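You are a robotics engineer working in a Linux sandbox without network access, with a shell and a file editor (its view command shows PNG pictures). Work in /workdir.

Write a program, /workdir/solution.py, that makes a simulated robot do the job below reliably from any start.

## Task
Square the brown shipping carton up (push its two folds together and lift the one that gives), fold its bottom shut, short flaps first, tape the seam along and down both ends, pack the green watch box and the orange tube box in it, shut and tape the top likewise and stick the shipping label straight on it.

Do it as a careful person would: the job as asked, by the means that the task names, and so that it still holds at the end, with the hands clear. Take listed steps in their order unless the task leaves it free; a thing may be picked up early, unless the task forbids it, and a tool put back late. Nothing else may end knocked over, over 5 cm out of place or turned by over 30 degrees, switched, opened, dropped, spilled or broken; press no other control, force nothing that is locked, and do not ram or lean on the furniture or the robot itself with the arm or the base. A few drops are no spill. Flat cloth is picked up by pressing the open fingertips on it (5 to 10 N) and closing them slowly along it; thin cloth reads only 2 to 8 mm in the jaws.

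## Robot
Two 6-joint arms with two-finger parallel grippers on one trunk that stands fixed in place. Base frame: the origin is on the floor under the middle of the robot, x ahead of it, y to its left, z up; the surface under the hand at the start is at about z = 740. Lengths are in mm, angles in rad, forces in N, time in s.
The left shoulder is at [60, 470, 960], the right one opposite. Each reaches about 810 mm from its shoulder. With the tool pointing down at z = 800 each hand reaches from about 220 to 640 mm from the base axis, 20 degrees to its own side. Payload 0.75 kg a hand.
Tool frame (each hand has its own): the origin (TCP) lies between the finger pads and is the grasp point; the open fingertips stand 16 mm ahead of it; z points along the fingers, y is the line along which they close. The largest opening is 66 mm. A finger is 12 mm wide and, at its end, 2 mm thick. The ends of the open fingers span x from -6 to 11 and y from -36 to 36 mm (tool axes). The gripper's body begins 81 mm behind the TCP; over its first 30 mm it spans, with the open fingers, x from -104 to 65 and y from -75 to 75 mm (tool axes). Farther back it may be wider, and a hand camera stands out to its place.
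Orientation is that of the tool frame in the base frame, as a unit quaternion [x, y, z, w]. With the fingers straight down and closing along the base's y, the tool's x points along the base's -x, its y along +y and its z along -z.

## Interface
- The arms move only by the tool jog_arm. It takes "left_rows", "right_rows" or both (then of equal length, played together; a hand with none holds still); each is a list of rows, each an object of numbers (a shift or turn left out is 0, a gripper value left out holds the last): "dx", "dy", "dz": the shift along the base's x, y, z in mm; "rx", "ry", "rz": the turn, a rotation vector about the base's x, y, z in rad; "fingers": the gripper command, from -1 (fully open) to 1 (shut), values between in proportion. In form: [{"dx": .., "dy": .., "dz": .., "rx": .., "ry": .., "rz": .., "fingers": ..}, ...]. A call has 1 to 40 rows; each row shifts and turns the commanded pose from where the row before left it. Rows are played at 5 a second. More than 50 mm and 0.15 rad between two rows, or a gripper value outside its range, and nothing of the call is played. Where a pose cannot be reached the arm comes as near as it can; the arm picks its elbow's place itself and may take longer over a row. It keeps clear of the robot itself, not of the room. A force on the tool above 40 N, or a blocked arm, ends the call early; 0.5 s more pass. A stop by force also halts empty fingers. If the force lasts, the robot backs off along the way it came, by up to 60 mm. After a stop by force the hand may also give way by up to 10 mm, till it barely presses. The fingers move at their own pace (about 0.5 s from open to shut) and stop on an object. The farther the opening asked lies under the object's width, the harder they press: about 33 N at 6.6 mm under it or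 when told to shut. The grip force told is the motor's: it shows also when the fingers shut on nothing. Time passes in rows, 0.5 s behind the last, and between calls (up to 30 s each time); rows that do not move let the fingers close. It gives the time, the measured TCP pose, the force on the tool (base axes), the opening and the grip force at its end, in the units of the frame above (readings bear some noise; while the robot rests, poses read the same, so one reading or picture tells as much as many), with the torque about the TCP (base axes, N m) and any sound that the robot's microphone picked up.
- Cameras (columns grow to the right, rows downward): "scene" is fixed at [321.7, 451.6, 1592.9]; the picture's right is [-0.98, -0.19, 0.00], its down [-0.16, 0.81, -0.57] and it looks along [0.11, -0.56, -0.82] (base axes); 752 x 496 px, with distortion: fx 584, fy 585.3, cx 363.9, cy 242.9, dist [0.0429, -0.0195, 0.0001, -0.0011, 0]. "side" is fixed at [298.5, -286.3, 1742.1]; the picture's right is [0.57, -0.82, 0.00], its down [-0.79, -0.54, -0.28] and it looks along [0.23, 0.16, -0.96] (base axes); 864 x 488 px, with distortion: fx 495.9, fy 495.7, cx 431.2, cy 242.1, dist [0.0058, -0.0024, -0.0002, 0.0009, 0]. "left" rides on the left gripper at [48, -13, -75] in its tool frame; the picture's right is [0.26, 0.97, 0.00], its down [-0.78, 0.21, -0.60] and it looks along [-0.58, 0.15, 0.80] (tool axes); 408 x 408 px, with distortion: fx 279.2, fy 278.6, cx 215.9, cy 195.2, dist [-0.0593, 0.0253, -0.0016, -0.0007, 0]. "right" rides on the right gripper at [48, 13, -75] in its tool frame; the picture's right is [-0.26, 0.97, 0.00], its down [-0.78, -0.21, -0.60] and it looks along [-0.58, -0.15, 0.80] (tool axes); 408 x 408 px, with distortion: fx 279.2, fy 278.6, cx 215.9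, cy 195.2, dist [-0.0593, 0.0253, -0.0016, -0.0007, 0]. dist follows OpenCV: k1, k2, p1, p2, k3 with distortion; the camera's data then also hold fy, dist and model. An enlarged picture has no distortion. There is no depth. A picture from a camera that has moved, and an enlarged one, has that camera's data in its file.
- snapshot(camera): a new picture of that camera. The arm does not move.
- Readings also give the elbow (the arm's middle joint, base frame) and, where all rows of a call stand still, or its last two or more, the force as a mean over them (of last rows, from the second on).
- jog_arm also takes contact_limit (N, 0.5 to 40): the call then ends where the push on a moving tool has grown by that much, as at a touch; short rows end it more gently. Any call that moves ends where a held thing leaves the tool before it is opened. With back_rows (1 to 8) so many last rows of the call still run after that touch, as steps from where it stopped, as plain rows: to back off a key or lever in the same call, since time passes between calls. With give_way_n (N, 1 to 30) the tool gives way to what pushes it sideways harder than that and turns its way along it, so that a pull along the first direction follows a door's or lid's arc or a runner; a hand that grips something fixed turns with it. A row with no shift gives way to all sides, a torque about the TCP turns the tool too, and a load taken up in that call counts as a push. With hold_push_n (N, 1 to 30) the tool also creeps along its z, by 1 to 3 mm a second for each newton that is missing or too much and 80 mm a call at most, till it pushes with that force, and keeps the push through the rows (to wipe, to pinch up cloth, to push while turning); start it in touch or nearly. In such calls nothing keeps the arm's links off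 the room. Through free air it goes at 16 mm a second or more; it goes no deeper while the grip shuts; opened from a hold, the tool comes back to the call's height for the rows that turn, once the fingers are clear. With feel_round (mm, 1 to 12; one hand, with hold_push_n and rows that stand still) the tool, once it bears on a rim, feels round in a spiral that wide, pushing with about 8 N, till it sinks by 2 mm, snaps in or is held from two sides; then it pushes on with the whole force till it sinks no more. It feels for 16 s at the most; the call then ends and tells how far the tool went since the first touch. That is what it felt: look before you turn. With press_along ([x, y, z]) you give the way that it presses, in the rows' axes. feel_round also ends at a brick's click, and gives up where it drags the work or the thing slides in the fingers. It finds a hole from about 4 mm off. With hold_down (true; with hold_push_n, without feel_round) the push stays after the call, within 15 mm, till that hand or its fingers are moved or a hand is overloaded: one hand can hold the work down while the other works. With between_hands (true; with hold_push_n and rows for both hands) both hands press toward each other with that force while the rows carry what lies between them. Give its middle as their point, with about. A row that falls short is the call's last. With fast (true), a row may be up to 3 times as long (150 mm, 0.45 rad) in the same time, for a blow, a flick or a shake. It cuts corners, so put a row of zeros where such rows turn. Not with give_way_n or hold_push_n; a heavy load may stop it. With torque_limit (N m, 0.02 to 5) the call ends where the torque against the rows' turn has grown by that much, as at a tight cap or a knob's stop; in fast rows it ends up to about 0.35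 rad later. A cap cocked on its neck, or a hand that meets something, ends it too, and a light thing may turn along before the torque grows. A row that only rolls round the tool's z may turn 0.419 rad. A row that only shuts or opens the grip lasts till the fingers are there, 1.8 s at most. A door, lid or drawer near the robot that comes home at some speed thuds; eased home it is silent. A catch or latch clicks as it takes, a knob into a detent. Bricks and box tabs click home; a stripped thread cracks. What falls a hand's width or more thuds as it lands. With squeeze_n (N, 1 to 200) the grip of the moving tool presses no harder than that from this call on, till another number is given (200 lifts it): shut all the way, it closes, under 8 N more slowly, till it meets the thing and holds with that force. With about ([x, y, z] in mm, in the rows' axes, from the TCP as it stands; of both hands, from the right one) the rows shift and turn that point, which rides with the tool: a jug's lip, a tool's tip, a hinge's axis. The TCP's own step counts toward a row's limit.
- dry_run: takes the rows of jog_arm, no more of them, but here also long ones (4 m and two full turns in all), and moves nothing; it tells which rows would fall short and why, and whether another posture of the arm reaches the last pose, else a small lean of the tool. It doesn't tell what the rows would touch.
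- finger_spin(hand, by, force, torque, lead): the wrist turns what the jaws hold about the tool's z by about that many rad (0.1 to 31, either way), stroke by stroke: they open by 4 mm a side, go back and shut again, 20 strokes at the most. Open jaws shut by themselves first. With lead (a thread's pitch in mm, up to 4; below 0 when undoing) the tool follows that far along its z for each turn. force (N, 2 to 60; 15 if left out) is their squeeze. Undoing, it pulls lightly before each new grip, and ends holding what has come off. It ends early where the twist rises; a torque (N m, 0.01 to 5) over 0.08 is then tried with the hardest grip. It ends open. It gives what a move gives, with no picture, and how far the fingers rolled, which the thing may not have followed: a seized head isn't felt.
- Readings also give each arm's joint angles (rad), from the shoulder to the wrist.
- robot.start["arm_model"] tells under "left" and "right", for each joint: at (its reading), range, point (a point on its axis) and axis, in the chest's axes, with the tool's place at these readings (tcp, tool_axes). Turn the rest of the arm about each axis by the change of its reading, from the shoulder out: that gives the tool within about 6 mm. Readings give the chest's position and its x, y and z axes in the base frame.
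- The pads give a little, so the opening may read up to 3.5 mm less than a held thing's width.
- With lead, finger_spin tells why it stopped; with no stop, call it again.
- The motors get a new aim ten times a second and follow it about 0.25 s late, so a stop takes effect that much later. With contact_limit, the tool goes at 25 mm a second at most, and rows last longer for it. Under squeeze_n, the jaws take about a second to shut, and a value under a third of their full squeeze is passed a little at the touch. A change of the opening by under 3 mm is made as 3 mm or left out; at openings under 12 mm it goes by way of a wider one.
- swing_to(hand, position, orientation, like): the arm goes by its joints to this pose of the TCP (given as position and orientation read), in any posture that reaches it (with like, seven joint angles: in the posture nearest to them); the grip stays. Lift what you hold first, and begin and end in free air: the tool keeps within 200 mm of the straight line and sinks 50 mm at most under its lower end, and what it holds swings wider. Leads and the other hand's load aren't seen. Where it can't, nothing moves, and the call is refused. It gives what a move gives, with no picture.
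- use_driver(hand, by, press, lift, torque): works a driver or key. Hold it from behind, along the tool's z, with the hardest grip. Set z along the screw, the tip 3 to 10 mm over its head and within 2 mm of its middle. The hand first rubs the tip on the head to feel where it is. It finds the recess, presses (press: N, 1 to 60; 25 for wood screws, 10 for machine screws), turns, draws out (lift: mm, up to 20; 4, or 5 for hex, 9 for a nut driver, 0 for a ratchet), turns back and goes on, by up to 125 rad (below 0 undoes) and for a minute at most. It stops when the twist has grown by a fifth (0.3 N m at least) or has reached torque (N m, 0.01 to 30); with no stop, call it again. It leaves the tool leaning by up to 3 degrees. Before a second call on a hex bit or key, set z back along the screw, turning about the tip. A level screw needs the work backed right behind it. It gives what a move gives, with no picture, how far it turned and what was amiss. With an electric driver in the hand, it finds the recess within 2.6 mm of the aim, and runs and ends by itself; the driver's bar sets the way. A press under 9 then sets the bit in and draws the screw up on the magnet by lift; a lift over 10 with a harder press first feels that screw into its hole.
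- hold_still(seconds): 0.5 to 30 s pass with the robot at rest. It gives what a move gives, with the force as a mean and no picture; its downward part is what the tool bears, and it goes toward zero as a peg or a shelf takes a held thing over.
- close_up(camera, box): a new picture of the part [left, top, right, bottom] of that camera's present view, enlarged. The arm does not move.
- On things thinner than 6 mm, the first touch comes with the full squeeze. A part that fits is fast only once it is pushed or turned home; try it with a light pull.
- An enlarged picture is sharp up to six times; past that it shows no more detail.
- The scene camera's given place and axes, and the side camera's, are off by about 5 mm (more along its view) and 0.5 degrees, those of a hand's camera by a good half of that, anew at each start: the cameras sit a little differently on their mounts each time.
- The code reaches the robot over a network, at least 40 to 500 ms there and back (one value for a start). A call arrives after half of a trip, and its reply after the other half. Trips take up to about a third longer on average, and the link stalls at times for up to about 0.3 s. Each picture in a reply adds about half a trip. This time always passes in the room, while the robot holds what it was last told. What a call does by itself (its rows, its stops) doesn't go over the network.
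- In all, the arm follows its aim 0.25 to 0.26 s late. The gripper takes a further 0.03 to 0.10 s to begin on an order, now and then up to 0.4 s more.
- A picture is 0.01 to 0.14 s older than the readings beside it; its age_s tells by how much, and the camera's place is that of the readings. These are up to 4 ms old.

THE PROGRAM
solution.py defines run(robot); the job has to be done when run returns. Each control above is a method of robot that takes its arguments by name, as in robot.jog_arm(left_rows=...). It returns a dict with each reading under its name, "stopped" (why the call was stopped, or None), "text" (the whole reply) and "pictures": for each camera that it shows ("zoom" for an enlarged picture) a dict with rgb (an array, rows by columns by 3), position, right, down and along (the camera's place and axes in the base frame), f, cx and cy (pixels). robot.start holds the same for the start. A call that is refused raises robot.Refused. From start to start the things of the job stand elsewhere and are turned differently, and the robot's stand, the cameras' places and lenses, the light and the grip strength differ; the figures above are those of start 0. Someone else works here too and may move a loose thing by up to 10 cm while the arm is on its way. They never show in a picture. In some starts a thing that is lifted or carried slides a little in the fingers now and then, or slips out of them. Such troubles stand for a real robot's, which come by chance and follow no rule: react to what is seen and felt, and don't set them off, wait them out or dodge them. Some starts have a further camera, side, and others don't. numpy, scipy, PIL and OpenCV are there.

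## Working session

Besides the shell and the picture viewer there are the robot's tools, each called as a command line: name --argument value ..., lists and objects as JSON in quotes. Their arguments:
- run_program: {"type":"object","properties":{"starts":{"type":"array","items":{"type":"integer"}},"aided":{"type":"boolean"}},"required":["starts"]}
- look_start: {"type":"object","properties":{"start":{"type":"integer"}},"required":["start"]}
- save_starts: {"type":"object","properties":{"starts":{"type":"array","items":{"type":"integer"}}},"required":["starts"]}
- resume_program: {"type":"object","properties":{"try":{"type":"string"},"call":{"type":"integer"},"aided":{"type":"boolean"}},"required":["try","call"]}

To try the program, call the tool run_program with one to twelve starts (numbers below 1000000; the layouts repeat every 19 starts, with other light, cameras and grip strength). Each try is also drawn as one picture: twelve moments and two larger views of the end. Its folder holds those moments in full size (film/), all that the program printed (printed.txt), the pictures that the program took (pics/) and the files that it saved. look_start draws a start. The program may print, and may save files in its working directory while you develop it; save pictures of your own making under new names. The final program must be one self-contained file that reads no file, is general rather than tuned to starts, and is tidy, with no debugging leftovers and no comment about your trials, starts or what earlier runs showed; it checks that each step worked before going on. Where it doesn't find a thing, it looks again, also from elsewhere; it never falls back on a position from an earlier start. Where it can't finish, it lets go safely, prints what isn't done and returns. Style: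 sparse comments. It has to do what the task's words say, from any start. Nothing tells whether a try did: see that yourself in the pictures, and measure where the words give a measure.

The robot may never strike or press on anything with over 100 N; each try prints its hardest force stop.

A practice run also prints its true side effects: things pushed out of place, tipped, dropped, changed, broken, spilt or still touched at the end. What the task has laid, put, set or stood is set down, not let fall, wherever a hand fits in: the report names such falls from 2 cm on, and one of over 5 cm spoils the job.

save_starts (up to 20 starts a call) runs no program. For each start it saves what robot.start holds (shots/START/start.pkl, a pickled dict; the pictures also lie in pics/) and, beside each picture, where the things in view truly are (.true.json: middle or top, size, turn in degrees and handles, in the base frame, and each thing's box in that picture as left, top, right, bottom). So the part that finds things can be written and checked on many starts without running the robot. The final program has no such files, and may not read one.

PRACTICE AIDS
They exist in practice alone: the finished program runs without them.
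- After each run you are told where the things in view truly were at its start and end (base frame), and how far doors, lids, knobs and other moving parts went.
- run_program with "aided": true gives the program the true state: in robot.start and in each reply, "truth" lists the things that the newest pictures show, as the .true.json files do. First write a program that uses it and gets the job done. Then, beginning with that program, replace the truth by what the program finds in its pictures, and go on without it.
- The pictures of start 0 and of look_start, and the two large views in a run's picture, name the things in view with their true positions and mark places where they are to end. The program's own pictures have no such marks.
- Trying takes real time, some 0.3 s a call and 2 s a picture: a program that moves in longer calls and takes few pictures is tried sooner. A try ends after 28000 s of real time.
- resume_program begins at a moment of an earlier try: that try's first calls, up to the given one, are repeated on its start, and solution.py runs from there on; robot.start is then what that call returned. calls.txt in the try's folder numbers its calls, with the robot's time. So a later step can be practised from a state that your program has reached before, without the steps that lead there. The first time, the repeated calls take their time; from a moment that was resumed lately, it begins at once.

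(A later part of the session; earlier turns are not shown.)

```bash
cd /workdir; cat src/20_body.py src/25_things.py src/28_sight.py
```

```text
def corners(x, y, z):
    return np.array([(a, b, c) for a in x for b in y for c in z], float)


def solids(*shapes):
    """Convex solids, each as its eight corners and its three axes."""
    return np.array([np.vstack([points, np.eye(3)]) for points in shapes]).reshape(-1, 11, 3)


def placed(parts, p, R):
    parts = parts @ R.T
    parts[:, :8] += p
    return parts


def block(centre, R, size):
    return placed(solids(corners(*np.outer(size, (-0.5, 0.5)))), centre, R)


def gaps(A, B, far=60.0):
    """The distance, or a little less, from each solid of A to the nearest of B; below 0 they overlap."""
    low_a, high_a, low_b, high_b = A[:, None, :8].min(2), A[:, None, :8].max(2), B[:, :8].min(1), B[:, :8].max(1)
    rough = np.minimum(far, np.linalg.norm(np.maximum(0, np.maximum(low_a - high_b, low_b - high_a)), axis=-1))
    i, j = np.nonzero(rough < far)
    if len(i):
        a, b = A[i], B[j]
        across = np.cross(a[:, 8:, None], b[:, None, 8:]).reshape(-1, 9, 3) + 1e-7
        axes = np.concatenate([a[:, 8:], b[:, 8:], across / np.linalg.norm(across, axis=-1, keepdims=True)], 1)
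        pa, pb = axes @ a[:, :8].transpose(0, 2, 1), axes @ b[:, :8].transpose(0, 2, 1)
        apart = np.maximum(pa.min(2) - pb.max(2), pb.min(2) - pa.max(2)).max(1)
        rough[i, j] = np.where(rough[i, j] > 0, np.maximum(apart, rough[i, j]), apart)
    return np.minimum(far, rough.min(1, initial=far))


FINGER_CUTS = [corners((-w, w), (0, t), (z,)) for z, w, t in ((16, 6, 2), (-8, 14, 17), (-32, 22, 32), (-81, 32, 38))]
FINGER = [np.vstack(pair) for pair in zip(FINGER_CUTS, FINGER_CUTS[1:])]
FINGERS = 2 * len(FINGER)


@functools.lru_cache(None)
def hand_solids(name, opening):
    """The fingers and the gripper's body in the tool frame."""
    side = 1 if name == 'left' else -1
    return solids(*[(piece + opening / 2 * Y) * (1, s, 1) for piece in FINGER for s in (1, -1)],
                  corners((-33, 33), (-75, 75), (-128, -81)), corners((33, 65), (-13 * side - 16, -13 * side + 16), (-111, -79)),
                  corners((-104, -33), (-30, 30), (-111, -85)), corners((-118, -33), (-30, 30), (-145, -111)),
                  corners((-35, 35), (-40, 40), (-228, -128)))


def arm_solids(arm, q=None, opening=None):
    """The hand, what it holds, the forearm and the upper arm."""
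    q = arm.q if q is None else q
    elbow, wrist = arm.chain(q + arm.err[:6])[2:]
    side = rot_z(q[0] * arm.sign[0])[:, 1]
    hand = np.concatenate([hand_solids(arm.name, round(arm.opening if opening is None else opening)), arm.held])
    links = [block((a + b) / 2, frame(b - a, side), (w, w, norm(b - a) + 50)) for a, b, w in ((elbow, wrist, 80), (arm.shoulder, elbow, 120))]
    return np.concatenate([placed(hand, *arm.place(q))] + links)


TRUNK = solids(corners((-300, 160), (-700, 700), (0, 845)),
               *[corners((-45, 165), (y - 105, y + 105), (0, 1000)) for y in (-470, 470)])


def clearance(arm, qs, things, opening=None, skip=0):
    """For each posture, the arm's distance from the things and its hand's from the trunk; skip leaves out the foremost solids."""
    parts = np.array([arm_solids(arm, q, gap) for q, gap in zip(qs, np.broadcast_to(opening, len(qs)))])
    return np.minimum(gaps(parts[:, skip:].reshape(-1, 11, 3), things).reshape(len(qs), -1).min(1),
                      gaps(parts[:, :-2].reshape(-1, 11, 3), TRUNK).reshape(len(qs), -1).min(1) - 10)


def find_way(arm, q0, q1, things, opening=None, allowed=lambda q: True, margin=28):
    """Postures that lead from q0 to q1 clear of the things, or None."""
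    weight = vec(500, 450, 350, 130, 200, 90)
    ends = np.minimum(margin, clearance(arm, [q0, q1], things, opening)) - 3

    def free(a, b):
        qs = a + np.linspace(0, 1, int(norm((b - a) * weight) / 22) + 3)[1:-1, None] * (b - a)
        need = np.minimum(*[end + 0.15 * np.linalg.norm((qs - q) * weight, axis=1) for end, q in zip(ends, (q0, q1))])
        return all(map(allowed, qs)) and (clearance(arm, qs, things, opening) >= np.minimum(margin, need)).all()

    if free(q0, q1):
        return [q1]
    nodes, rng = [], np.random.default_rng(0)
    low, high = arm.LOW + vec(0.1, 0.1, 0.5, 0.1, 2.15 if min(q0[4], q1[4]) > 0 else 0.1, 0.1), arm.HIGH - 0.1
    for q in (q0, q1):
        p, R = arm.place(q)
        home = unit((arm.shoulder - p) * (1, 1, 0))
        for d in (60 * Z, 140 * Z, 240 * Z, -70 * R[:, 2], 90 * (Z - R[:, 2]), 90 * (Z + home), 190 * (Z + home), 120 * home):
            node, room = arm.solve(p + d, R, q)
            nodes += [node] * int(room > 0.02)
    for spread in (0.15, 0.35, 0.7):
        mix = rng.uniform(0, 1, (40, 1))
        nodes += list(np.clip(q0 + mix * (q1 - q0) + rng.normal(0, spread, (40, 6)) - (0, spread, 0, 0, 0, 0), low, high))
        nodes = [q for q, gap in zip(nodes, clearance(arm, nodes, things, opening)) if gap > min(margin, ends.min() + 10) and allowed(q)]
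        points = np.array([q0, q1] + nodes)
        cost = np.linalg.norm((points[:, None] - points) * weight, axis=2) + 60
        cost[0, 1] = cost[1, 0] = 0
        known = set()
        for _ in range(150):
            before = dijkstra(cost, indices=1, return_predecessors=True)[1]
            if before[0] < 0:
                break
            way = [0]
            while way[-1] != 1:
                way.append(before[way[-1]])
            for i, j in zip(way, way[1:]):
                if (i, j) not in known and not free(points[i], points[j]):
                    cost[i, j] = cost[j, i] = 0
                    break
                known.add((i, j))
            else:
                return list(points[way[1:]])
    return None


def paint(cam, parts, margin=0):
    """The pixels that these solids cover."""
    mask = np.zeros(cam.rgb.shape[:2], np.uint8)
    for P in parts[:, :8]:
        depth = (P - cam.pos) @ cam.R[:, 2] - 12
        if depth.max() > 0:
            A, B, a, b = P[depth > 0], P[depth <= 0], depth[depth > 0], depth[depth <= 0]
            t = (a[:, None] / (a[:, None] - b))[..., None]
            P = np.vstack([A, (A[:, None] + t * (B - A[:, None])).reshape(-1, 3)])
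            c = (P - cam.pos) @ cam.R
            uv = c[:, :2] / c[:, 2:] * np.diag(cam.K)[:2] + cam.K[:2, 2]
            cv2.fillConvexPoly(mask, cv2.convexHull(np.round(uv).astype(np.int32)), 1)
    return cv2.dilate(mask, np.ones((2 * margin + 1,) * 2)) > 0


LONG, SHORT, HEIGHT, FLAP, CARD = 210.0, 150.0, 106.0, 76.0, 3.5
SPAN = LONG + SHORT
FAR, LEFT, NEAR, RIGHT = range(4)


class Carton:
    """The opened carton. Its frame lies in the middle of the upper rim, x along the seam. Flap angles: 0 straight, 90 shut."""

    def __init__(self, p, R, skew=0.0, upper=(0, 0, 0, 0), lower=(0, 0, 0, 0)):
        self.p, self.R, self.skew = np.array(p, float), R, skew
        self.upper, self.lower = np.array(upper, float), np.array(lower, float)

    def but(self, **changes):
        return Carton(**{**self.__dict__, **changes})

    @property
    def yaw(self):
        return math.atan2(self.R[1, 0], self.R[0, 0])

    @property
    def pose(self):
        return vec(*self.p[:2], self.yaw)

    def moved(self, pose):
        return self.but(p=vec(*pose[:2], self.p[2]), R=rot_z(pose[2]))

    def solid(self):
        return block(self.at(0, 0, 2 - HEIGHT / 2), self.R, (LONG + 12, SHORT + 12, HEIGHT + 14))

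    def at(self, *P):
        return self.p + self.R @ vec(*P)

    def heading(self, degrees):
        return self.R @ rot_z(rad(degrees))[:, 0]

    def hinge(self, side):
        """The middle of a wall's upper crease, its direction, the wall's outward normal and half its length."""
        across = self.heading(90 - self.skew)
        arms = [self.R[:, 0] * LONG / 2, across * SHORT / 2, -self.R[:, 0] * LONG / 2, -across * SHORT / 2]
        along = unit(arms[(side + 1) % 4])
        return self.p + arms[side] - self.R[:, 2] * 4 * (side % 2 == 0), along, np.cross(along, self.R[:, 2]), norm(arms[(side + 1) % 4])

    def on_flap(self, side, angle, r, aside=0.0, off=CARD):
        """The point r from the crease and off from the inner face, and the flap's outward normal."""
        p, along, out, _ = self.hinge(side)
        c, s = math.cos(rad(angle)), math.sin(rad(angle))
        normal = c * out + s * self.R[:, 2]
        return p + r * (c * self.R[:, 2] - s * out) + aside * along + off * normal, normal

    def panels(self):
        """Solids for the four walls, the upper flaps and the lower flaps."""
        walls, flaps, up = [], [[], []], self.R[:, 2]
        for side in range(4):
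            p, along, out, half = self.hinge(side)
            tall = HEIGHT - 8 * (side % 2 == 0)
            walls.append(block(p + (CARD * out - tall * up) / 2, frame(up, out), (2 * half, CARD, tall)))
            for end, angle, crease, way in ((0, self.upper[side], p, up), (1, self.lower[side], p - tall * up, -up)):
                c, s = math.cos(rad(angle)), math.sin(rad(angle))
                d, normal = c * way - s * out, c * out + s * way
                flaps[end].append(block(crease + (FLAP * d + CARD * normal) / 2, frame(d, normal), (2 * half - 7, CARD, FLAP)))
        return np.concatenate(walls + flaps[0] + flaps[1])


# The tape gun in its own frame: lying on its side, x from the handle to the roller, z up.
ROLLER, ROLLER_RADIUS = vec(141.5, -50.5, 0), 12.0
GUN = solids(corners((-153, -27), (-30, -6), (-18, 18)), corners((-20, 90), (-47, 63), (-29, 29)), corners((90, 153), (-62, -20), (-29, 27)))

GOODS = {'green': vec(90, 55, 42), 'orange': vec(105, 38, 38)}
LABEL, FEEDER, BOARD = vec(114, 76), vec(118, 120, 75), vec(190, 160, 9)
LEAFLET = solids(*[corners((x, 97), (-210, 210), (0, z)) for x, z in ((-96, 50), (-63, 120), (-17, 190), (30, 265))])


def sample(image, uv, order=1):
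    return map_coordinates(image, [uv[..., 1], uv[..., 0]], order=order)


def ramp(value, low, high):
    return np.clip((value - low) / (high - low), 0, 1)


def on_table(pose, P):
    """Points of a thing that lies at pose (x, y, yaw); pose may be a stack of poses."""
    pose, P = np.asarray(pose, float), np.asarray(P, float)
    x, y, yaw = np.moveaxis(pose, -1, 0)[(..., *[None] * (P.ndim - 1))]
    c, s = np.cos(yaw), np.sin(yaw)
    return np.stack([x + c * P[..., 0] - s * P[..., 1], y + s * P[..., 0] + c * P[..., 1], TABLE + P[..., 2] + 0 * x], -1)


def raw_tones(cam):
    L = np.log(cv2.GaussianBlur(cam.rgb.astype(np.float32), (0, 0), 0.7) + 4)
    return np.dstack([L[..., 0] - L[..., 2], L[..., 1] - (L[..., 0] + L[..., 2]) / 2, L.mean(2)])


def table_tone(cam, free):
    uv = cam.project(corners(range(300, 620, 6), range(-600, 300, 6), (TABLE,)))
    u, v = uv[sample(free, uv, 0) > 0].round().astype(int).T
    tones = raw_tones(cam)[v, u] if len(u) > 150 else raw_tones(cam)[free > 0]
    return np.median(tones[tones[:, 0] < np.percentile(tones[:, 0], 15) + 0.15], 0)


class View:
    """A picture's colours against the table's grey, each from 0 to 1, and its edges."""

    def __init__(self, cam, free, grey):
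        self.cam, self.free, self.grey = cam, free, grey
        self.tones = tones = (raw_tones(cam) - grey).astype(np.float32)
        warm, green, light = np.moveaxis(tones, 2, 0)
        lit, pale = ramp(light, -2.2, -1.6), ramp(warm, 0.36, 0.24) * ramp(green, 0.2, 0.1)
        self.colours = {'brown': ramp(warm, 0.24, 0.4) * ramp(green, -0.2, -0.1) * ramp(green, 0.4, 0.3) * lit,
                        'orange': ramp(warm, 0.72, 0.95) * ramp(green, -0.25, -0.15) * lit,
                        'red': ramp(warm, 0.6, 0.9) * ramp(green, -0.2, -0.3) * lit,
                        'green': ramp(green - 0.25 * warm, 0.15, 0.3) * lit,
                        'white': ramp(light, -0.1, 0.25) * pale,
                        'dark': ramp(light, -0.15, -0.45) * pale}
        self.colours['card'] = self.colours['brown'] * (1 - self.colours['orange'])
        for name in GOODS:  # white letters break these colours up
            self.colours[name] = cv2.morphologyEx(self.colours[name], cv2.MORPH_CLOSE, np.ones((9, 9)))
        gx, gy = (cv2.Sobel(tones * np.float32([1.5, 2.5, 1]), -1, *d, scale=1 / 8) for d in ((1, 0), (0, 1)))
        self.tensor = [(a * b).sum(2) for a, b in ((gx, gx), (gx, gy), (gy, gy))]

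    def without(self, parts):
        view = copy.copy(self)
        view.free = self.free * ~paint(self.cam, parts, 2)
        return view

    def likeness(self, weights):
        return (weights.get('else', 0) + sum(w * self.colours[name] for name, w in weights.items() if name != 'else')) * self.free

    def contrast(self, P, along):
        """How clear an edge runs through each point, from 0 to 1, and whether the point shows."""
        uv = self.cam.project(P)
        t = self.cam.project(P + along) - uv
        xx, xy, yy = (sample(image, uv) for image in self.tensor)
        square = (t ** 2).sum(-1) + 1e-9
        across = (xx * t[..., 1] ** 2 - 2 * xy * t[..., 0] * t[..., 1] + yy * t[..., 0] ** 2) / square
        strength = np.sqrt(np.maximum(0, across - 2 * (xx + yy - across)))
        return strength / (strength + 0.06), sample(self.free, uv, 0)


def lines(ends, step=7):
    """Points along these lines, and their directions."""
    rows = [np.r_[p, unit(np.subtract(b, a))] for a, b in ends for p in np.linspace(a, b, int(math.dist(a, b) / step) + 2)[1:-1]]
    return np.array(rows)


def block_edges(parts, step=7):
    first, second = np.array([(i, i | k) for k in (1, 2, 4) for i in range(8) if not i & k]).T
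    A, D = parts[:, first].reshape(-1, 3), (parts[:, second] - parts[:, first]).reshape(-1, 3)
    length = np.linalg.norm(D, axis=1)
    count = np.where(length > 10, np.ceil(length / step), 0).astype(int)
    i = np.repeat(np.arange(len(A)), count)
    t = (np.arange(len(i)) - (np.cumsum(count) - count)[i] + 0.5) / count[i]
    return np.c_[A[i] + t[:, None] * D[i], D[i] / length[i, None]]


def circle(x, y, z, radius, count):
    return np.array([(x + radius * math.cos(a), y + radius * math.sin(a), z, -math.sin(a), math.cos(a), 0) for a in np.arange(count) * 2 * math.pi / count])


def hidden(eye, P, parts):
    """Which points lie behind these blocks."""
    axes = parts[:, 8:]
    spans = axes @ parts[:, :8].transpose(0, 2, 1)
    start, run = np.einsum('kij,nj->nki', axes, P), np.einsum('kij,nj->nki', axes, eye - P) + 1e-9
    t = np.stack([(spans.min(2) + 0.6 - start) / run, (spans.max(2) - 0.6 - start) / run])
    return (np.maximum(t.min(0).max(2), 0) < t.max(0).min(2)).any(1)


def poses_round(pose, step, turn, n, turns=None):
    turns = n if turns is None else turns
    return pose + corners(*[np.arange(-k, k + 1) * d for k, d in ((n, step), (n, step), (turns, turn))])


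class Model:
    """A thing's look. patches: (points, weights of the colours there); edges: points and directions; body: blocks that hide its edges."""

    def __init__(self, patches, edges, body=solids()):
        self.patches, self.edges, self.body = patches, edges, body
        self.radius = np.linalg.norm(edges[:, :2], axis=1).max()

    def colour_score(self, views, poses, thin=1):
        total = 0
        for P, weights in self.patches:
            P = P[::thin]
            for view in views:
                image = view.likeness(weights)
                total += np.concatenate([sample(image, view.cam.project(on_table(some, P)), int(thin == 1)).mean(1)
                                         for some in np.array_split(poses, len(poses) // 4000 + 1)])
        return total

    def resemblance(self, views, pose):
        """The share of the best possible colour score that the thing reaches, where it shows."""
        best = sum((max(0, *[w for name, w in weights.items() if name != 'else']) + weights.get('else', 0))
                   * sample(view.free, view.cam.project(on_table(pose, P)), 0).mean() for P, weights in self.patches for view in views)
        return self.colour_score(views, pose[None])[0] / max(best, 0.05)

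    def edge_score(self, views, poses):
        """The edges' clearness, summed over the views, and how much of them shows."""
        total, shown = 0, 0
        for view in views:
            middle = poses[len(poses) // 2]
            E = self.edges[~hidden(rot_z(-middle[2]) @ (view.cam.pos - on_table(middle, 0 * Z)), self.edges[:, :3], self.body)]
            P = on_table(poses, E[:, :3])
            clear, free = view.contrast(P, on_table(poses, E[:, :3] + E[:, 3:]) - P)
            total, shown = total + ((clear - 0.15) * free).mean(1), shown + free.mean(1)
        return total, shown

    def search(self, views, low, high, step, yaws):
        """The likeliest few poses in a region, by colour alone."""
        poses = corners(np.arange(low[0], high[0], step), np.arange(low[1], high[1], step), yaws)
        score, found = self.colour_score(views, poses, 3), []
        for _ in range(4):
            found.append(poses[score.argmax()])
            score[np.linalg.norm((poses - found[-1]) * (1, 1, self.radius), axis=1) < 3 * step] = -9
        return found

    def fit(self, views, guesses, reach=12.0):
        """The best pose near the guesses, the clearness of its edges there and how much of them shows."""
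        fits = []
        for pose in guesses:
            step = reach / 3
            while step > 0.2:
                poses = poses_round(pose, step, step / self.radius, 3 if step > 1.2 else 1)
                edges, shown = self.edge_score(views, poses) if step < 5 else (0, 0)
                score = self.colour_score(views, poses) + 2 * edges
                pose, step = poses[score.argmax()], step / 2
            fits.append((score.max(), pose, edges[score.argmax()] / max(shown[score.argmax()], 0.01), shown[score.argmax()]))
        return max(fits, key=lambda fit: fit[0])[1:]


def grid(x, y, z, step):
    return corners(*[np.linspace(a, b, max(2, round((b - a) / step) + 1)) for a, b in (x, y)], (z,))


def ring(x, y, z, step=20):
    P = corners(x, y, (z,))[[0, 1, 3, 2, 0]]
    return lines(zip(P, P[1:]), step)


def box_model(name, floor=BOARD[2]):
    """Its top is printed: half in its colour, half in white."""
    (x, y, _), top = GOODS[name] / 2, floor + GOODS[name][2]
    body = block((floor + top) / 2 * Z, np.eye(3), GOODS[name])
    return Model([(grid((3 - x, x - 3), (5, y - 2), top, 5), {name: 1.9, 'else': -0.4}),
                  (grid((3 - x, x - 3), (2 - y, -2), top, 7), {'white': 0.4, name: -0.4, 'brown': -0.5, 'dark': -0.3, 'else': 0.1}),
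                  (ring((-x - 28, x + 28), (-y - 28, y + 28), (floor + top) / 2)[:, :3], {name: -1})], block_edges(body, 5), body)


def leaflet_model():
    (low, a), (high, b), half = (-96, 0), (80, 265), 210
    face = np.array([(low + t * (high - low), y, t * b) for t in np.linspace(0.04, 0.8, 5) for y in np.linspace(6 - half, half - 6, 12)])
    beside = np.vstack([face[::12] - 22 * Y, face[11::12] + 22 * Y, face[:12] * (1, 1, 0) - 25 * X])
    rim = [(high, half, b), (low, half, a), (low, -half, a), (high, -half, b)]
    return Model([(face, {'white': 2, 'card': 0.8, 'else': -0.8}), (beside, {'white': -1})], lines(zip(rim, rim[1:]), 12))


def gun_model():
    handle = solids(corners((-153, -27), (-29, -7), (11, 47)))
    return Model([(circle(35, 8, 58, 24, 18)[:, :3], {'red': 2, 'else': -1}), (circle(35, 8, 54, 48, 18)[:, :3], {'orange': 1, 'else': -0.5}),
                  (grid((-148, -60), (-25, -11), 47, 8), {'red': 2, 'else': -1})],
                 np.vstack([circle(35, 8, 54, 54.5, 30), circle(35, 8, 58, 38, 20), block_edges(handle)]), handle)


def label_model():
    x, y = np.outer(LABEL / 2, (-1, 1))
    return Model([(grid(x * 0.9, y * 0.9, FEEDER[2], 12), {'white': 1.5, 'else': -0.5}),
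                  (corners(range(-25, 80, 8), (-52, -45, 45, 52), (FEEDER[2],)), {'dark': 2, 'else': -1})], ring(x, y, FEEDER[2], 5))


def board_model():
    x, y = np.outer(BOARD[:2] / 2, (-1, 1))
    return Model([(grid(x * 0.94, y * 0.94, BOARD[2], 20), {'card': 2, 'else': -1}), (ring(x * 1.1, y * 1.1, 0)[:, :3], {'card': -1})], ring(x, y, BOARD[2]))


def flat_model():
    E, N = flat_outline()
    return Model([(grid((-172, 172), (-118, 118), 9, 35), {'card': 2, 'else': -1}), (ring((-190, 190), (-139, 139), 5, 30)[:, :3], {'card': -1})],
                 np.c_[E, np.cross(N, Z)])


def inner_points(parts, step):
    parts = parts.copy()
    parts[:, :8] = 0.92 * parts[:, :8] + 0.08 * parts[:, :8].mean(1, keepdims=True)
    return block_edges(parts, step)[::2, :3]


def carton_model(box):
    body = box.but(p=(box.p[2] - TABLE) * Z, R=np.eye(3)).panels()
    return Model([(inner_points(body, 40), {'brown': 4, 'else': -3})], block_edges(body, 10), body)


def panel_score(views, box, which):
    """How well these panels of the carton agree with the pictures."""
    body = box.panels()
    E, P, total = block_edges(body[which], 6), inner_points(body[which], 20), 0
    for view in views:
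        clear, free = view.contrast(E[:, :3], E[:, 3:])
        uv = view.cam.project(P)
        total += ((clear - 0.17) * free * ~hidden(view.cam.pos, E[:, :3], body)).sum()
        total -= 2 * ((1 - sample(view.colours['brown'], uv)) * sample(view.free, uv, 0) * ~hidden(view.cam.pos, P, box.solid())).sum()
    return total


def tape_edge(views, box, sign):
    """For each view, how well an edge of the tape shows from point to point beside the seam."""
    for view in views:
        P = np.array([[box.at(x, sign * y, CARD) for x in range(-99, 100, 6)] for y in range(20, 29)])
        clear, free = view.contrast(P, box.R[:, 0])
        yield max((clear - 0.17) * free, key=np.sum)


def fit_carton(views, box, wide=False, bends=True):
    """The carton's place, skew and flap angles that fit best, the clearness of its edges and how much of them shows."""
    def place(box, guesses, reach):
        pose, clear, shown = carton_model(box).fit(views, guesses, reach)
        return box.moved(pose), clear, shown

    def bend(side, angles):
        def score(a):
            tape = 2 * max(0, sum(c.sum() for c in tape_edge(views, box, 2 - side))) if a == 90 else 0
            return tape + panel_score(views, box.but(upper=np.where(np.arange(4) == side, a, box.upper)), [4 + side]) - min(25, 0.6 * abs(a - expected.upper[side]))
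        box.upper[side] = max(angles, key=score)

    expected = box
    loose = bends and max(box.lower[LEFT], box.upper[LEFT]) < 80
    guesses = carton_model(box).search(views, box.p - 130, box.p + 130, 12, box.yaw + np.radians(np.arange(-40, 41, 8))) if wide else []
    box, clear, shown = max((place(box.but(skew=box.skew + d), [box.pose] + guesses, 27) for d in ((0, -6, 6) if loose else (0,))), key=lambda fit: fit[1])
    if bends:
        for side in (LEFT, RIGHT):
            bend(side, [*range(-60, 61, 4)] + [90] * int(expected.upper[side] > 80))
        if box.upper[[LEFT, RIGHT]].max() < 80:
            for side in (FAR, NEAR):
                bend(side, range(-20, 113, 4))
        if loose:
            box.skew = max(box.skew + np.arange(-4, 5), key=lambda a: panel_score(views, box.but(skew=a), np.r_[0:4, 8:12]))
        box, clear, shown = place(box, [box.pose], 9)
    return box, clear, shown
```

```bash
cd /workdir; cat src/30_flat.py src/50_hands.py src/55_survey.py
```

```text
def warmth(cam, blur=0.7):
    rgb = cam.rgb.astype(np.float32)
    return cv2.GaussianBlur(rgb[..., 0] - rgb[..., 2], (0, 0), blur)


def flat_outline():
    """Points on the flat carton's edges and their inward normals. x runs from the low fold to the raised one, 0 in the middle."""
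    edges = [((0, -49), (0, 49), (1, 0)), ((SPAN, -53), (SPAN, 53), (-1, 0))]
    for s in (1, -1):
        edges += [((3, 129 * s), (147, 129 * s), (0, -s)), ((153, 129 * s), (357, 129 * s), (0, -s)),
                  ((3, 56 * s), (3, 125 * s), (1, 0)), ((357, 56 * s), (357, 129 * s), (-1, 0)),
                  ((147, 56 * s), (147, 125 * s), (-1, 0)), ((153, 56 * s), (153, 125 * s), (1, 0))]
    rows = []
    for a, b, n in edges:
        for x, y in np.linspace(a, b, int(math.dist(a, b) / 7) + 2)[1:-1]:
            rows.append([x - SPAN / 2, y, CARD if x < SHORT and abs(y) > 128 else min(12.2, 7 + x * 5.2 / SHORT), *n, 0])
    return np.array(rows)[:, :3], np.array(rows)[:, 3:]


def find_steps(cam, image, free, P, inward, along, reach, least=12):
    """Where the picture steps up across each model edge point: pixels, normals, and which were found."""
    u = cam.project(P)
    t = cam.project(P + along) - u
    t /= np.linalg.norm(t, axis=1, keepdims=True) + 1e-9
    n = np.c_[-t[:, 1], t[:, 0]]
    n *= np.sign(((cam.project(P + inward) - u) * n).sum(1))[:, None]
    s = np.arange(-reach - 1, reach + 1.1, 0.5)
    line = u[:, None] + s[:, None] * n[:, None]
    f = sum(sample(image, line + k * t[:, None]) for k in (-1, 0, 1)) / 3
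    ok = sample(free, line, 0) > 0
    g = (f[:, 4:] - f[:, :-4]) * (ok[:, 4:] & ok[:, :-4])
    i, r = np.clip(g.argmax(1), 1, g.shape[1] - 2), np.arange(len(u))
    a, b, c = g[r, i - 1], g[r, i], g[r, i + 1]
    d = s[2:-2][i] + 0.5 * np.clip(0.5 * (a - c) / np.minimum(a - 2 * b + c, -1e-6), -1, 1)
    return u + d[:, None] * n, n, (b > least) & (a > 0) & (c > 0) & ok[:, len(s) // 2]


def in_sight(arm, cam, q):
    """The arm's solids that can come into this camera's picture."""
    parts = arm_solids(arm, q)
    return np.delete(parts, np.r_[FINGERS:FINGERS + 5, -2, -1], 0) if norm(arm.place(q)[0] - cam.pos) < 120 else parts


def free_view(rig, cam, margin=5):
    free = ~paint(cam, np.concatenate([in_sight(arm, cam, arm.q) for arm in rig.arms.values()]), margin)
    free[:2] = free[-2:] = free[:, :2] = free[:, -2:] = False
    return free.astype(np.uint8)


def table_edge(views):
    xs = np.arange(165, 345, 1.0)
    P = corners(xs, range(-600, 340, 8), (TABLE,)).reshape(len(xs), -1, 3)
    score = sum((clear * free).sum(1) for clear, free in (view.contrast(P, Y) for view in views))
    return xs[score > 0.4 * score.max() + 0.6 * score.min()].max() - 2


def match_flat(cam, free, pose, wide):
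    """Fits the flat carton's outline in one picture, up to wide pixels from where it is expected."""
    E, N = flat_outline()
    P, N = on_table(pose, E), N @ rot_z(pose[2]).T
    image, soft = warmth(cam), warmth(cam, 1.5)
    u, inner, outer = cam.project(P), cam.project(P + 3 * N), cam.project(P - 3 * N)
    middle = cam.K[:2, 2]
    shifts = corners(*[np.arange(-wide, wide + 1, 3)] * 2, (0,))[:, None, :2]
    best = -1, None
    for a in np.radians(np.arange(-8, 9, 2)) * min(1, wide / 30):
        def turned(uv):
            return (uv - middle) @ rot_z(a)[:2, :2].T + middle + shifts
        A, B = turned(inner), turned(outer)
        score = (np.clip(sample(soft, A, 0) - sample(soft, B, 0), -10, 30) * sample(free, A, 0) * sample(free, B, 0)).sum(1)
        if score.max() > best[0]:
            best = score.max(), turned(u)[score.argmax()]

    def moved(x):
        return cam.at(cam.pos + x[:3], rot(x[3:] / 300) @ cam.R)

    if best[1] is None or cam.inside(u).sum() < 30:
        return None
    seen = cam.inside(u)
    x = least_squares(lambda x: np.r_[(moved(x).project(P[seen]) - best[1][seen]).ravel(), 2 * x[:3]], np.zeros(6)).x
    for reach in (8, 6, 4, 3, 2):
        q, n, good = find_steps(moved(x), image, free, P, N, np.cross(N, Z), reach)
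        if good.sum() < 40:
            return None
        x = least_squares(lambda x: np.r_[((moved(x).project(P[good]) - q[good]) * n[good]).sum(1), 0.02 * x],
                          x, loss='cauchy', f_scale=0.6).x
    good &= abs(((moved(x).project(P) - q) * n).sum(1)) < 1.2
    if good.sum() < max(40, 0.55 * (sample(free, moved(x).project(P), 0) > 0).sum()):
        return None
    return E[good], q[good], n[good]


ERR_SPREAD = np.r_[[rad(3.5)] * 6, [5.0] * 3, [rad(0.4)] * 2, [2.0] * 3, [rad(0.3)] * 3]


def view_postures(arm, target, distance, rng, lean=0.85, count=150):
    """Postures in which the hand's camera looks down at target."""
    found = []
    for _ in range(30 * count):
        along = rot_z(rng.uniform(-math.pi, math.pi)) @ rot_y(lean * rng.uniform() ** 0.7) @ -Z
        C = frame(along, rng.normal(size=3))
        R = C @ arm.mount[1].T
        q, room = arm.solve(target - rng.uniform(0.87, 1.13) * distance * (along - 0.12 * C[:, 1]) - R @ arm.mount[0], R, vec(0.8, 0.3, 1.2, 0, 1.2, 0))
        if room > 0.02 and q[4] > 0.4 and abs(q[3]) < 1.5:
            found.append(q)
            if len(found) == count:
                break
    return found


def telling_views(arm, postures, count):
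    """Those postures that together tell most about the arm's errors."""
    views, chosen, known = [], [], np.eye(17)
    for q in postures:
        p0, R0 = arm.camera(q)
        moves = [arm.camera(q, arm.err + 0.01 * d) for d in np.diag(ERR_SPREAD)]
        J = np.array([np.r_[p1 - p0, 300 * unrot(R1 @ R0.T)] for p1, R1 in moves]).T / 0.01
        views.append((q, J.T @ J))
    while views and len(chosen) < count:
        q, gain = views.pop(int(np.argmax([np.linalg.slogdet(known + g)[1] for _, g in views])))
        chosen.append(q)
        known = known + gain
    return chosen


def adjust(rig, pose, sights, pull=0.0):
    """Fits the arms' and cameras' errors and the carton's pose to all edge points; gives the misfit of each picture."""
    names = list(rig.fixed)
    spread = np.r_[ERR_SPREAD, ERR_SPREAD, np.tile([4, 4, 4, rad(0.4), rad(0.4), rad(0.4)], len(names)), 100, 100, 1]
    if pull:
        spread[-3:] = pull, pull, pull / 100

    def misfits(x):
        x, out = x * spread, []
        for name, cam, (E, q, n) in sights:
            if name in HANDS:
                k = 17 * HANDS.index(name)
                cam = cam.at(*rig.arms[name].camera(cam.q, x[k:k + 17]))
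            else:
                k = 34 + 6 * names.index(name)
                cam = rig.corrected(name, cam, x[k:k + 6])
            out.append(((cam.project(on_table(pose + x[-3:], E)) - q) * n).sum(1))
        return out

    x = np.r_[rig.left.err, rig.right.err, np.ravel([rig.fixed_err[n] for n in names]), 0, 0, 0] / spread
    for loss in ('linear', 'soft_l1'):
        x = least_squares(lambda x: np.r_[np.concatenate(misfits(x)), x * 1.0], x, loss=loss, f_scale=1.0, max_nfev=12).x
    out, x = misfits(x), x * spread
    rig.left.err, rig.right.err = x[:17], x[17:34]
    rig.fixed_err = dict(zip(names, x[34:-3].reshape(-1, 6)))
    return pose + x[-3:], [float(np.sqrt(np.mean(e ** 2))) for e in out]


TIP = vec(0, 0, 16)
WORK = grid((300, 580), (-380, 20), TABLE + 40, 57)
WEDGE = 33  # degrees between a finger's pad and its back


class Hands:
    """Moves that keep clear of the known things."""

    def __init__(self, robot):
        self.rig = Rig(robot)
        self.left, self.right = self.rig.left, self.rig.right
        self.things, self.poses, self.floors, self.grey = {}, {}, {}, {}
        self.rng = np.random.default_rng(0)
        self.carton = self.carried = None
        self.tried = set()

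    def around(self, arm, without=(), extra=()):
        parts = [solids()] + [s for name, s in self.things.items() if name not in without] + list(extra)
        if self.carton and 'carton' not in without:
            parts.append(self.carton.panels())
        if 'arm' not in without:
            parts.append(arm_solids(self.left if arm is self.right else self.right))
        return np.concatenate(parts)

    def rate(self, arm, way, things, opening=None, skip=0, enough=20, at_end=solids()):
        """How much room a way leaves, in mm or the like, and the posture to begin it in."""
        q, room = arm.posture(way)
        if room < 0:
            return -100 + room, q
        qs = [q]
        for pose in way[1:]:
            qs.append(arm.solve(*pose, qs[-1])[0])
        return min(enough, 150 * room, clearance(arm, qs, things, opening, skip).min(), clearance(arm, qs[-1:], at_end, np.ravel(opening)[-1])[0]), q

    def best(self, arm, way_for, options, things, **how):
        """The earliest option whose way leaves ample room, else the roomiest: the room, the option, its way and its posture."""
        best, top = None, -1e9
        for i, option in enumerate(options):
            way = way_for(*option)
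            room, q = self.rate(arm, way, things, **how)
            score = room - 0.1 * i - 5 * (q[4] < 0) - 0.3 * abs(q - arm.goal_q).sum()
            if score > top:
                best, top = (room, option, way, q), score
            if top >= how.get('enough', 20) - 1 - 0.1 * i:
                break
        return best

    def choose(self, arm, way_for, options, things, least=2, **how):
        best = self.best(arm, way_for, options, things, **how)
        self.chosen(arm, way_for, best)
        if best[0] < least:
            raise Trouble('the %s hand has no room' % arm.name)
        return best[1:]

    def chosen(self, arm, way_for, best):
        pass

    def travel(self, arm, q, grip=None, without=(), allowed=lambda q: True):
        opening = arm.opening if grip is None else max(arm.opening, 33 * (1 - grip))
        way = find_way(arm, arm.goal_q, q, self.around(arm, without), opening, allowed)
        if way is None:
            raise Trouble('no free way for the %s hand' % arm.name)
        why = self.rig.sweep(arm, way, grip)
        if why or abs(arm.q - q).max() > 0.2:
            raise Trouble('the %s hand was held up (%s)' % (arm.name, why))

    def hold(self, arm, parts):
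        p, R = arm.pose
        arm.held = placed(parts, -R.T @ p, R.T)

    def leave(self, arm, *shifts, grip=None, step=15):
        """Takes the load off and draws the hand away, nearer to its shoulder where it would be out of reach."""
        p, R = arm.goal
        way, home = [], unit((arm.shoulder - p) * (1, 1, 0))
        for d in shifts:
            way.append(next(((p + d + k * home, R) for k in range(0, 60, 4) if arm.solve(p + d + k * home, R)[1] > 0.005), (p, R)))
        self.rig.move({arm: way}, None if grip is None else {arm: grip}, {arm: 0 * Z}, step=step)

    def share(self, name, points, postures={}):
        """How many of the points a camera would see."""
        rig = self.rig
        if name in HANDS:
            arm = rig.arms[name]
            cam = arm.lens.at(*arm.camera(postures.get(arm, arm.q)))
        else:
            cam = rig.corrected(name, rig.fixed[name])
        parts = np.concatenate([in_sight(arm, cam, postures.get(arm, arm.q)) for arm in rig.arms.values()])
        return np.mean(cam.inside(cam.project(points), 5) & ~hidden(cam.pos, points, parts))

    def park(self, arm, grip=None):
        """Out of the other arm's way and of the fixed cameras' sight."""
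        postures = [arm.solve(vec(x, y * arm.side, z), fork(X, 90), vec(0, 0, 1.5, 0, 1.5, 0))[0]
                    for x, y, z in ((300, 380, 1080), (260, 300, 1120), (300, 560, 1080), (240, 700, 1100))]
        worth = [sum(self.share(name, WORK, {arm: q}) for name in self.rig.fixed) - 0.04 * i for i, q in enumerate(postures)]
        q = postures[np.argmax(worth)]
        if abs(q - arm.goal_q).max() > 0.01:
            self.travel(arm, q, grip)


# How each thing looks, the region in which it is sought, the step of the search and the yaws.
SOUGHT = {'flat': (flat_model(), (280, -520), (640, 120), 20, np.arange(0, 180, 8)),
          'leaflet': (leaflet_model(), (650, -520), (960, 120), 20, np.arange(-30, 31, 6)),
          'gun': (gun_model(), (280, -780), (620, -250), 12, np.arange(-40, 41, 8)),
          'label': (label_model(), (440, -160), (720, 360), 10, np.arange(-48, 49, 8)),
          'green': (box_model('green'), (210, -130), (600, 420), 9, np.arange(0, 360, 15)),
          'orange': (box_model('orange'), (210, -130), (600, 420), 8, np.arange(0, 360, 15)),
          'board': (board_model(), (270, -60), (540, 360), 15, np.arange(-40, 41, 8))}
SHAPES = {'flat': block(6 * Z, np.eye(3), (SPAN, 258, 12)), 'leaflet': LEAFLET, 'gun': placed(GUN, 29 * Z, np.eye(3)),
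          'label': np.concatenate([block(vec(26, 0, FEEDER[2] / 2), np.eye(3), FEEDER), block(FEEDER[2] * Z, np.eye(3), (*LABEL, 2))]),
          'board': block(BOARD[2] / 2 * Z, np.eye(3), BOARD),
          **{name: block((BOARD[2] + size[2] / 2) * Z, np.eye(3), size) for name, size in GOODS.items()}}


class Surveying(Hands):
    def view(self, name, P=None, half=0):
        cam = self.rig.zoom(name, P, half) if half and name not in HANDS else self.rig.look(name)
        free = free_view(self.rig, cam)
        if name not in self.grey:
            self.grey[name] = table_tone(cam, free)
        return View(cam, free, self.grey[name])

    def views(self, points, least=0.25):
        """Pictures from all cameras that see enough of these points."""
        middle = points.mean(0)
        half = np.linalg.norm(points - middle, axis=1).max() + 70
        near = [h for h in HANDS if norm(self.rig.arms[h].point - middle) < 520]
        return [self.view(name, middle, half) for name in [*self.rig.fixed, *near] if self.share(name, points) >= least]

    def watch(self, arm, points, distance, anew=False, steep=False):
        """Takes the hand to where its camera sees the points and the arm hides few of them from the fixed cameras."""
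        postures = view_postures(arm, points.mean(0), distance, self.rng, 0.4 if steep else 0.85) + [arm.goal_q] * (not anew and not steep)
        ways = np.array([norm((q - arm.goal_q) * (3, 3, 2, 1, 1.5, 0.7)) for q in postures])
        picks = np.argsort(abs(ways - 2.5 * anew))[:50]
        gap = clearance(arm, [postures[i] for i in picks], self.around(arm), 66)
        worth = {i: sum((1.5 if name == arm.name else 1) * self.share(name, points, {arm: postures[i]}) for name in (arm.name, *self.rig.fixed))
                 - 0.12 * abs(ways[i] - 2.5 * anew) for i in picks[gap > 35]}
        if worth and ways[max(worth, key=worth.get)]:
            self.travel(arm, postures[max(worth, key=worth.get)], None if len(arm.held) else OPEN)

    def lay(self, name, pose):
        self.poses[name] = pose
        self.things[name] = placed(SHAPES[name], on_table(pose, 0 * Z), rot_z(pose[2]))

    def match(self, name, views, near=None):
        """The thing's pose in these pictures, first sought near its last place, or None."""
        model, low, high, step, yaws = SOUGHT[name]
        others = np.concatenate([solids()] + [self.things[n] for n in self.poses if n != name and n in self.things and (n != 'board') and (name not in GOODS or n not in GOODS)])
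        views = [view.without(others) for view in views]
        for wide in [False] * (near is not None) + [True]:
            guesses = model.search(views, low, high, step, np.radians(yaws)) if wide else [near]
            if name == 'flat' and wide:
                guesses = [guesses[0], guesses[0] + (0, 0, math.pi)]
            pose, clear, shown = model.fit(views, guesses, 1.5 * step)
            if name in GOODS:  # it may rest on the board, on the table or on both
                fits = {floor: box_model(name, floor).fit(views, [pose], 8) for floor in (9, 4, 0)}
                self.floors[name] = max(fits, key=lambda floor: fits[floor][1] + 0.003 * floor)
                pose, clear, shown = fits[self.floors[name]]
            like = model.resemblance(views, pose)
            self.matched(name, views, pose, clear, shown, like)
            if clear > (0.3 if name == 'leaflet' else 0.38) and shown > 0.4 and like > 0.15:
                return vec(*pose[:2], wrap(pose[2]))
        return None

    def matched(self, *found):
        pass

    def find(self, name, arm, first=0, distance=340):
        """Looks for a thing from where the hands are, and then from elsewhere."""
        _, low, high, _, _ = SOUGHT[name]
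        for attempt in range(first, 5):
            if name in self.poses and attempt < 2:
                points = self.things[name][:, :8].reshape(-1, 3)
                points = np.vstack([points, (points + points.mean(0)) / 2])
            else:
                points, distance = grid(*(np.array([low, high]).T * 0.8 + np.add(low, high)[:, None] * 0.1), TABLE + 30, 70), 430
            if attempt:
                self.watch(arm, points, distance, attempt > 1)
            self.seen = self.views(points)
            pose = self.match(name, self.seen, self.poses.get(name))
            if pose is not None:
                self.lay(name, pose)
                return pose
        raise Trouble('the %s is not to be seen' % name)

    def still_there(self, name):
        """A last look from close by, before the hand closes in."""
        before = self.poses[name]
        pose = self.match(name, self.views(block_edges(self.things[name], 40)[:, :3]), before)
        if pose is not None and (norm((pose - before)[:2]) > 9 or abs(math.sin(pose[2] - before[2])) > 0.12):
            self.lay(name, pose)
            raise Trouble('the %s has been moved' % name)

    def carton_points(self):
        return inner_points(self.carton.panels()[:8], 90)

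    def see_carton(self, arm, bends=True):
        """Measures the opened carton; the hand goes to look, and looks again from elsewhere if need be."""
        for attempt in range(5):
            points = self.carton_points()
            self.watch(arm, np.vstack([points, WORK[::3]]) if attempt > 1 else points, 400 + 20 * attempt, attempt > 0)
            self.seen = self.views(points)
            for wide in (False, True):
                box, clear, shown = fit_carton(self.seen, self.carton, wide, bends)
                self.fitted(box, clear, shown, arm)
                if clear > 0.31 - 0.02 * attempt and shown > 0.6:
                    self.carton = box
                    return
        raise Trouble('the carton is not to be seen standing')

    def fitted(self, *found):
        pass

    def carton_still_there(self):
        self.seen = self.views(self.carton_points())
        box, clear, shown = fit_carton(self.seen, self.carton, bends=False)
        self.fitted(box, clear, shown, None)
        if shown > 0.5 and (clear < 0.2 or norm((box.pose - self.carton.pose) * (1, 1, 100)) > 10):
            raise Trouble('the carton has been moved')

    def calibrate(self):
        """Finds the arms' and cameras' errors from pictures of the flat carton."""
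        rig = self.rig

        def sight(name, pose, wide):
            cam = self.view(name, on_table(pose, 0 * Z), 270).cam
            found = match_flat(cam, free_view(rig, cam), pose, wide)
            return [(name, cam, found)] if found else []

        pose = self.poses['flat']
        for _ in range(3):
            sights = [s for name in rig.fixed for s in sight(name, pose, 18)]
            for arm, side in ((self.left, 1), (self.right, -1)):
                target = on_table(pose, side * np.clip(-200 - side * pose[1], 0, 100) * np.sign(math.sin(pose[2])) * X)
                postures = view_postures(arm, target, 335, self.rng)
                self.park(self.right if arm is self.left else self.left)
                postures = telling_views(arm, [q for q, gap in zip(postures, clearance(arm, postures, self.around(arm), 66)) if gap > 40], 6)
                while postures:
                    self.travel(arm, postures.pop(int(np.argmin([abs(q - arm.goal_q).sum() for q in postures]))), OPEN)
                    sights += sight(arm.name, pose, 48)
            self.watch(self.right, on_table(pose, grid((-170, 170), (-120, 120), 5, 60)), 430)
            now = self.match('flat', [self.view(name) for name in rig.fixed], pose)
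            if now is not None and norm((now - pose) * (1, 1, 200)) > 12:
                pose = now
            elif min(sum(name == hand for name, _, _ in sights) for hand in HANDS) >= 4:
                pose, misfit = self.adjust(pose, sights)
                if max(misfit) < 1.5:
                    return self.lay('flat', pose)
        raise Trouble('the arms could not be measured against the cameras')

    def adjust(self, pose, sights):
        return adjust(self.rig, pose, sights)

    def survey(self):
        rig, left, right = self.rig, self.left, self.right
        self.things = {'table': solids(corners((180, 1100), (-900, 900), (300, TABLE))), 'unseen': solids(corners((180, 1100), (-900, 900), (TABLE, TABLE + 90))),
                       'leaflet': solids(corners((620, 1100), (-700, 300), (TABLE, TABLE + 265)))}
        self.park(left)
        for attempt in range(3):
            self.watch(right, WORK, 430, attempt > 0)
            views = [self.view(name) for name in rig.fixed]
            for name in ('flat', 'leaflet'):
                pose = self.match(name, views)
                if pose is not None:
                    self.lay(name, pose)
            if 'flat' in self.poses:
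                break
        else:
            raise Trouble('the flat carton is not to be seen')
        self.calibrate()
        seen = []
        for arm, names, region in ((right, ['gun'], grid((320, 600), (-680, -400), TABLE + 30, 70)),
                                   (left, ['label', 'green', 'orange', 'board'], grid((280, 640), (-20, 300), TABLE + 30, 70))):
            self.watch(arm, region, 420)
            views = self.views(region)
            seen += views
            for name in names:
                pose = self.match(name, views)
                self.lay(name, self.find(name, arm, 1) if pose is None else pose)
        seen += [self.view(name) for name in rig.fixed]
        pose = self.match('leaflet', seen, self.poses.get('leaflet'))
        if pose is not None:
            self.lay('leaflet', pose)
        self.edge = table_edge([view.without(np.concatenate([self.things[name] for name in self.poses])) for view in seen])
        del self.things['unseen']
        self.park(left)
```

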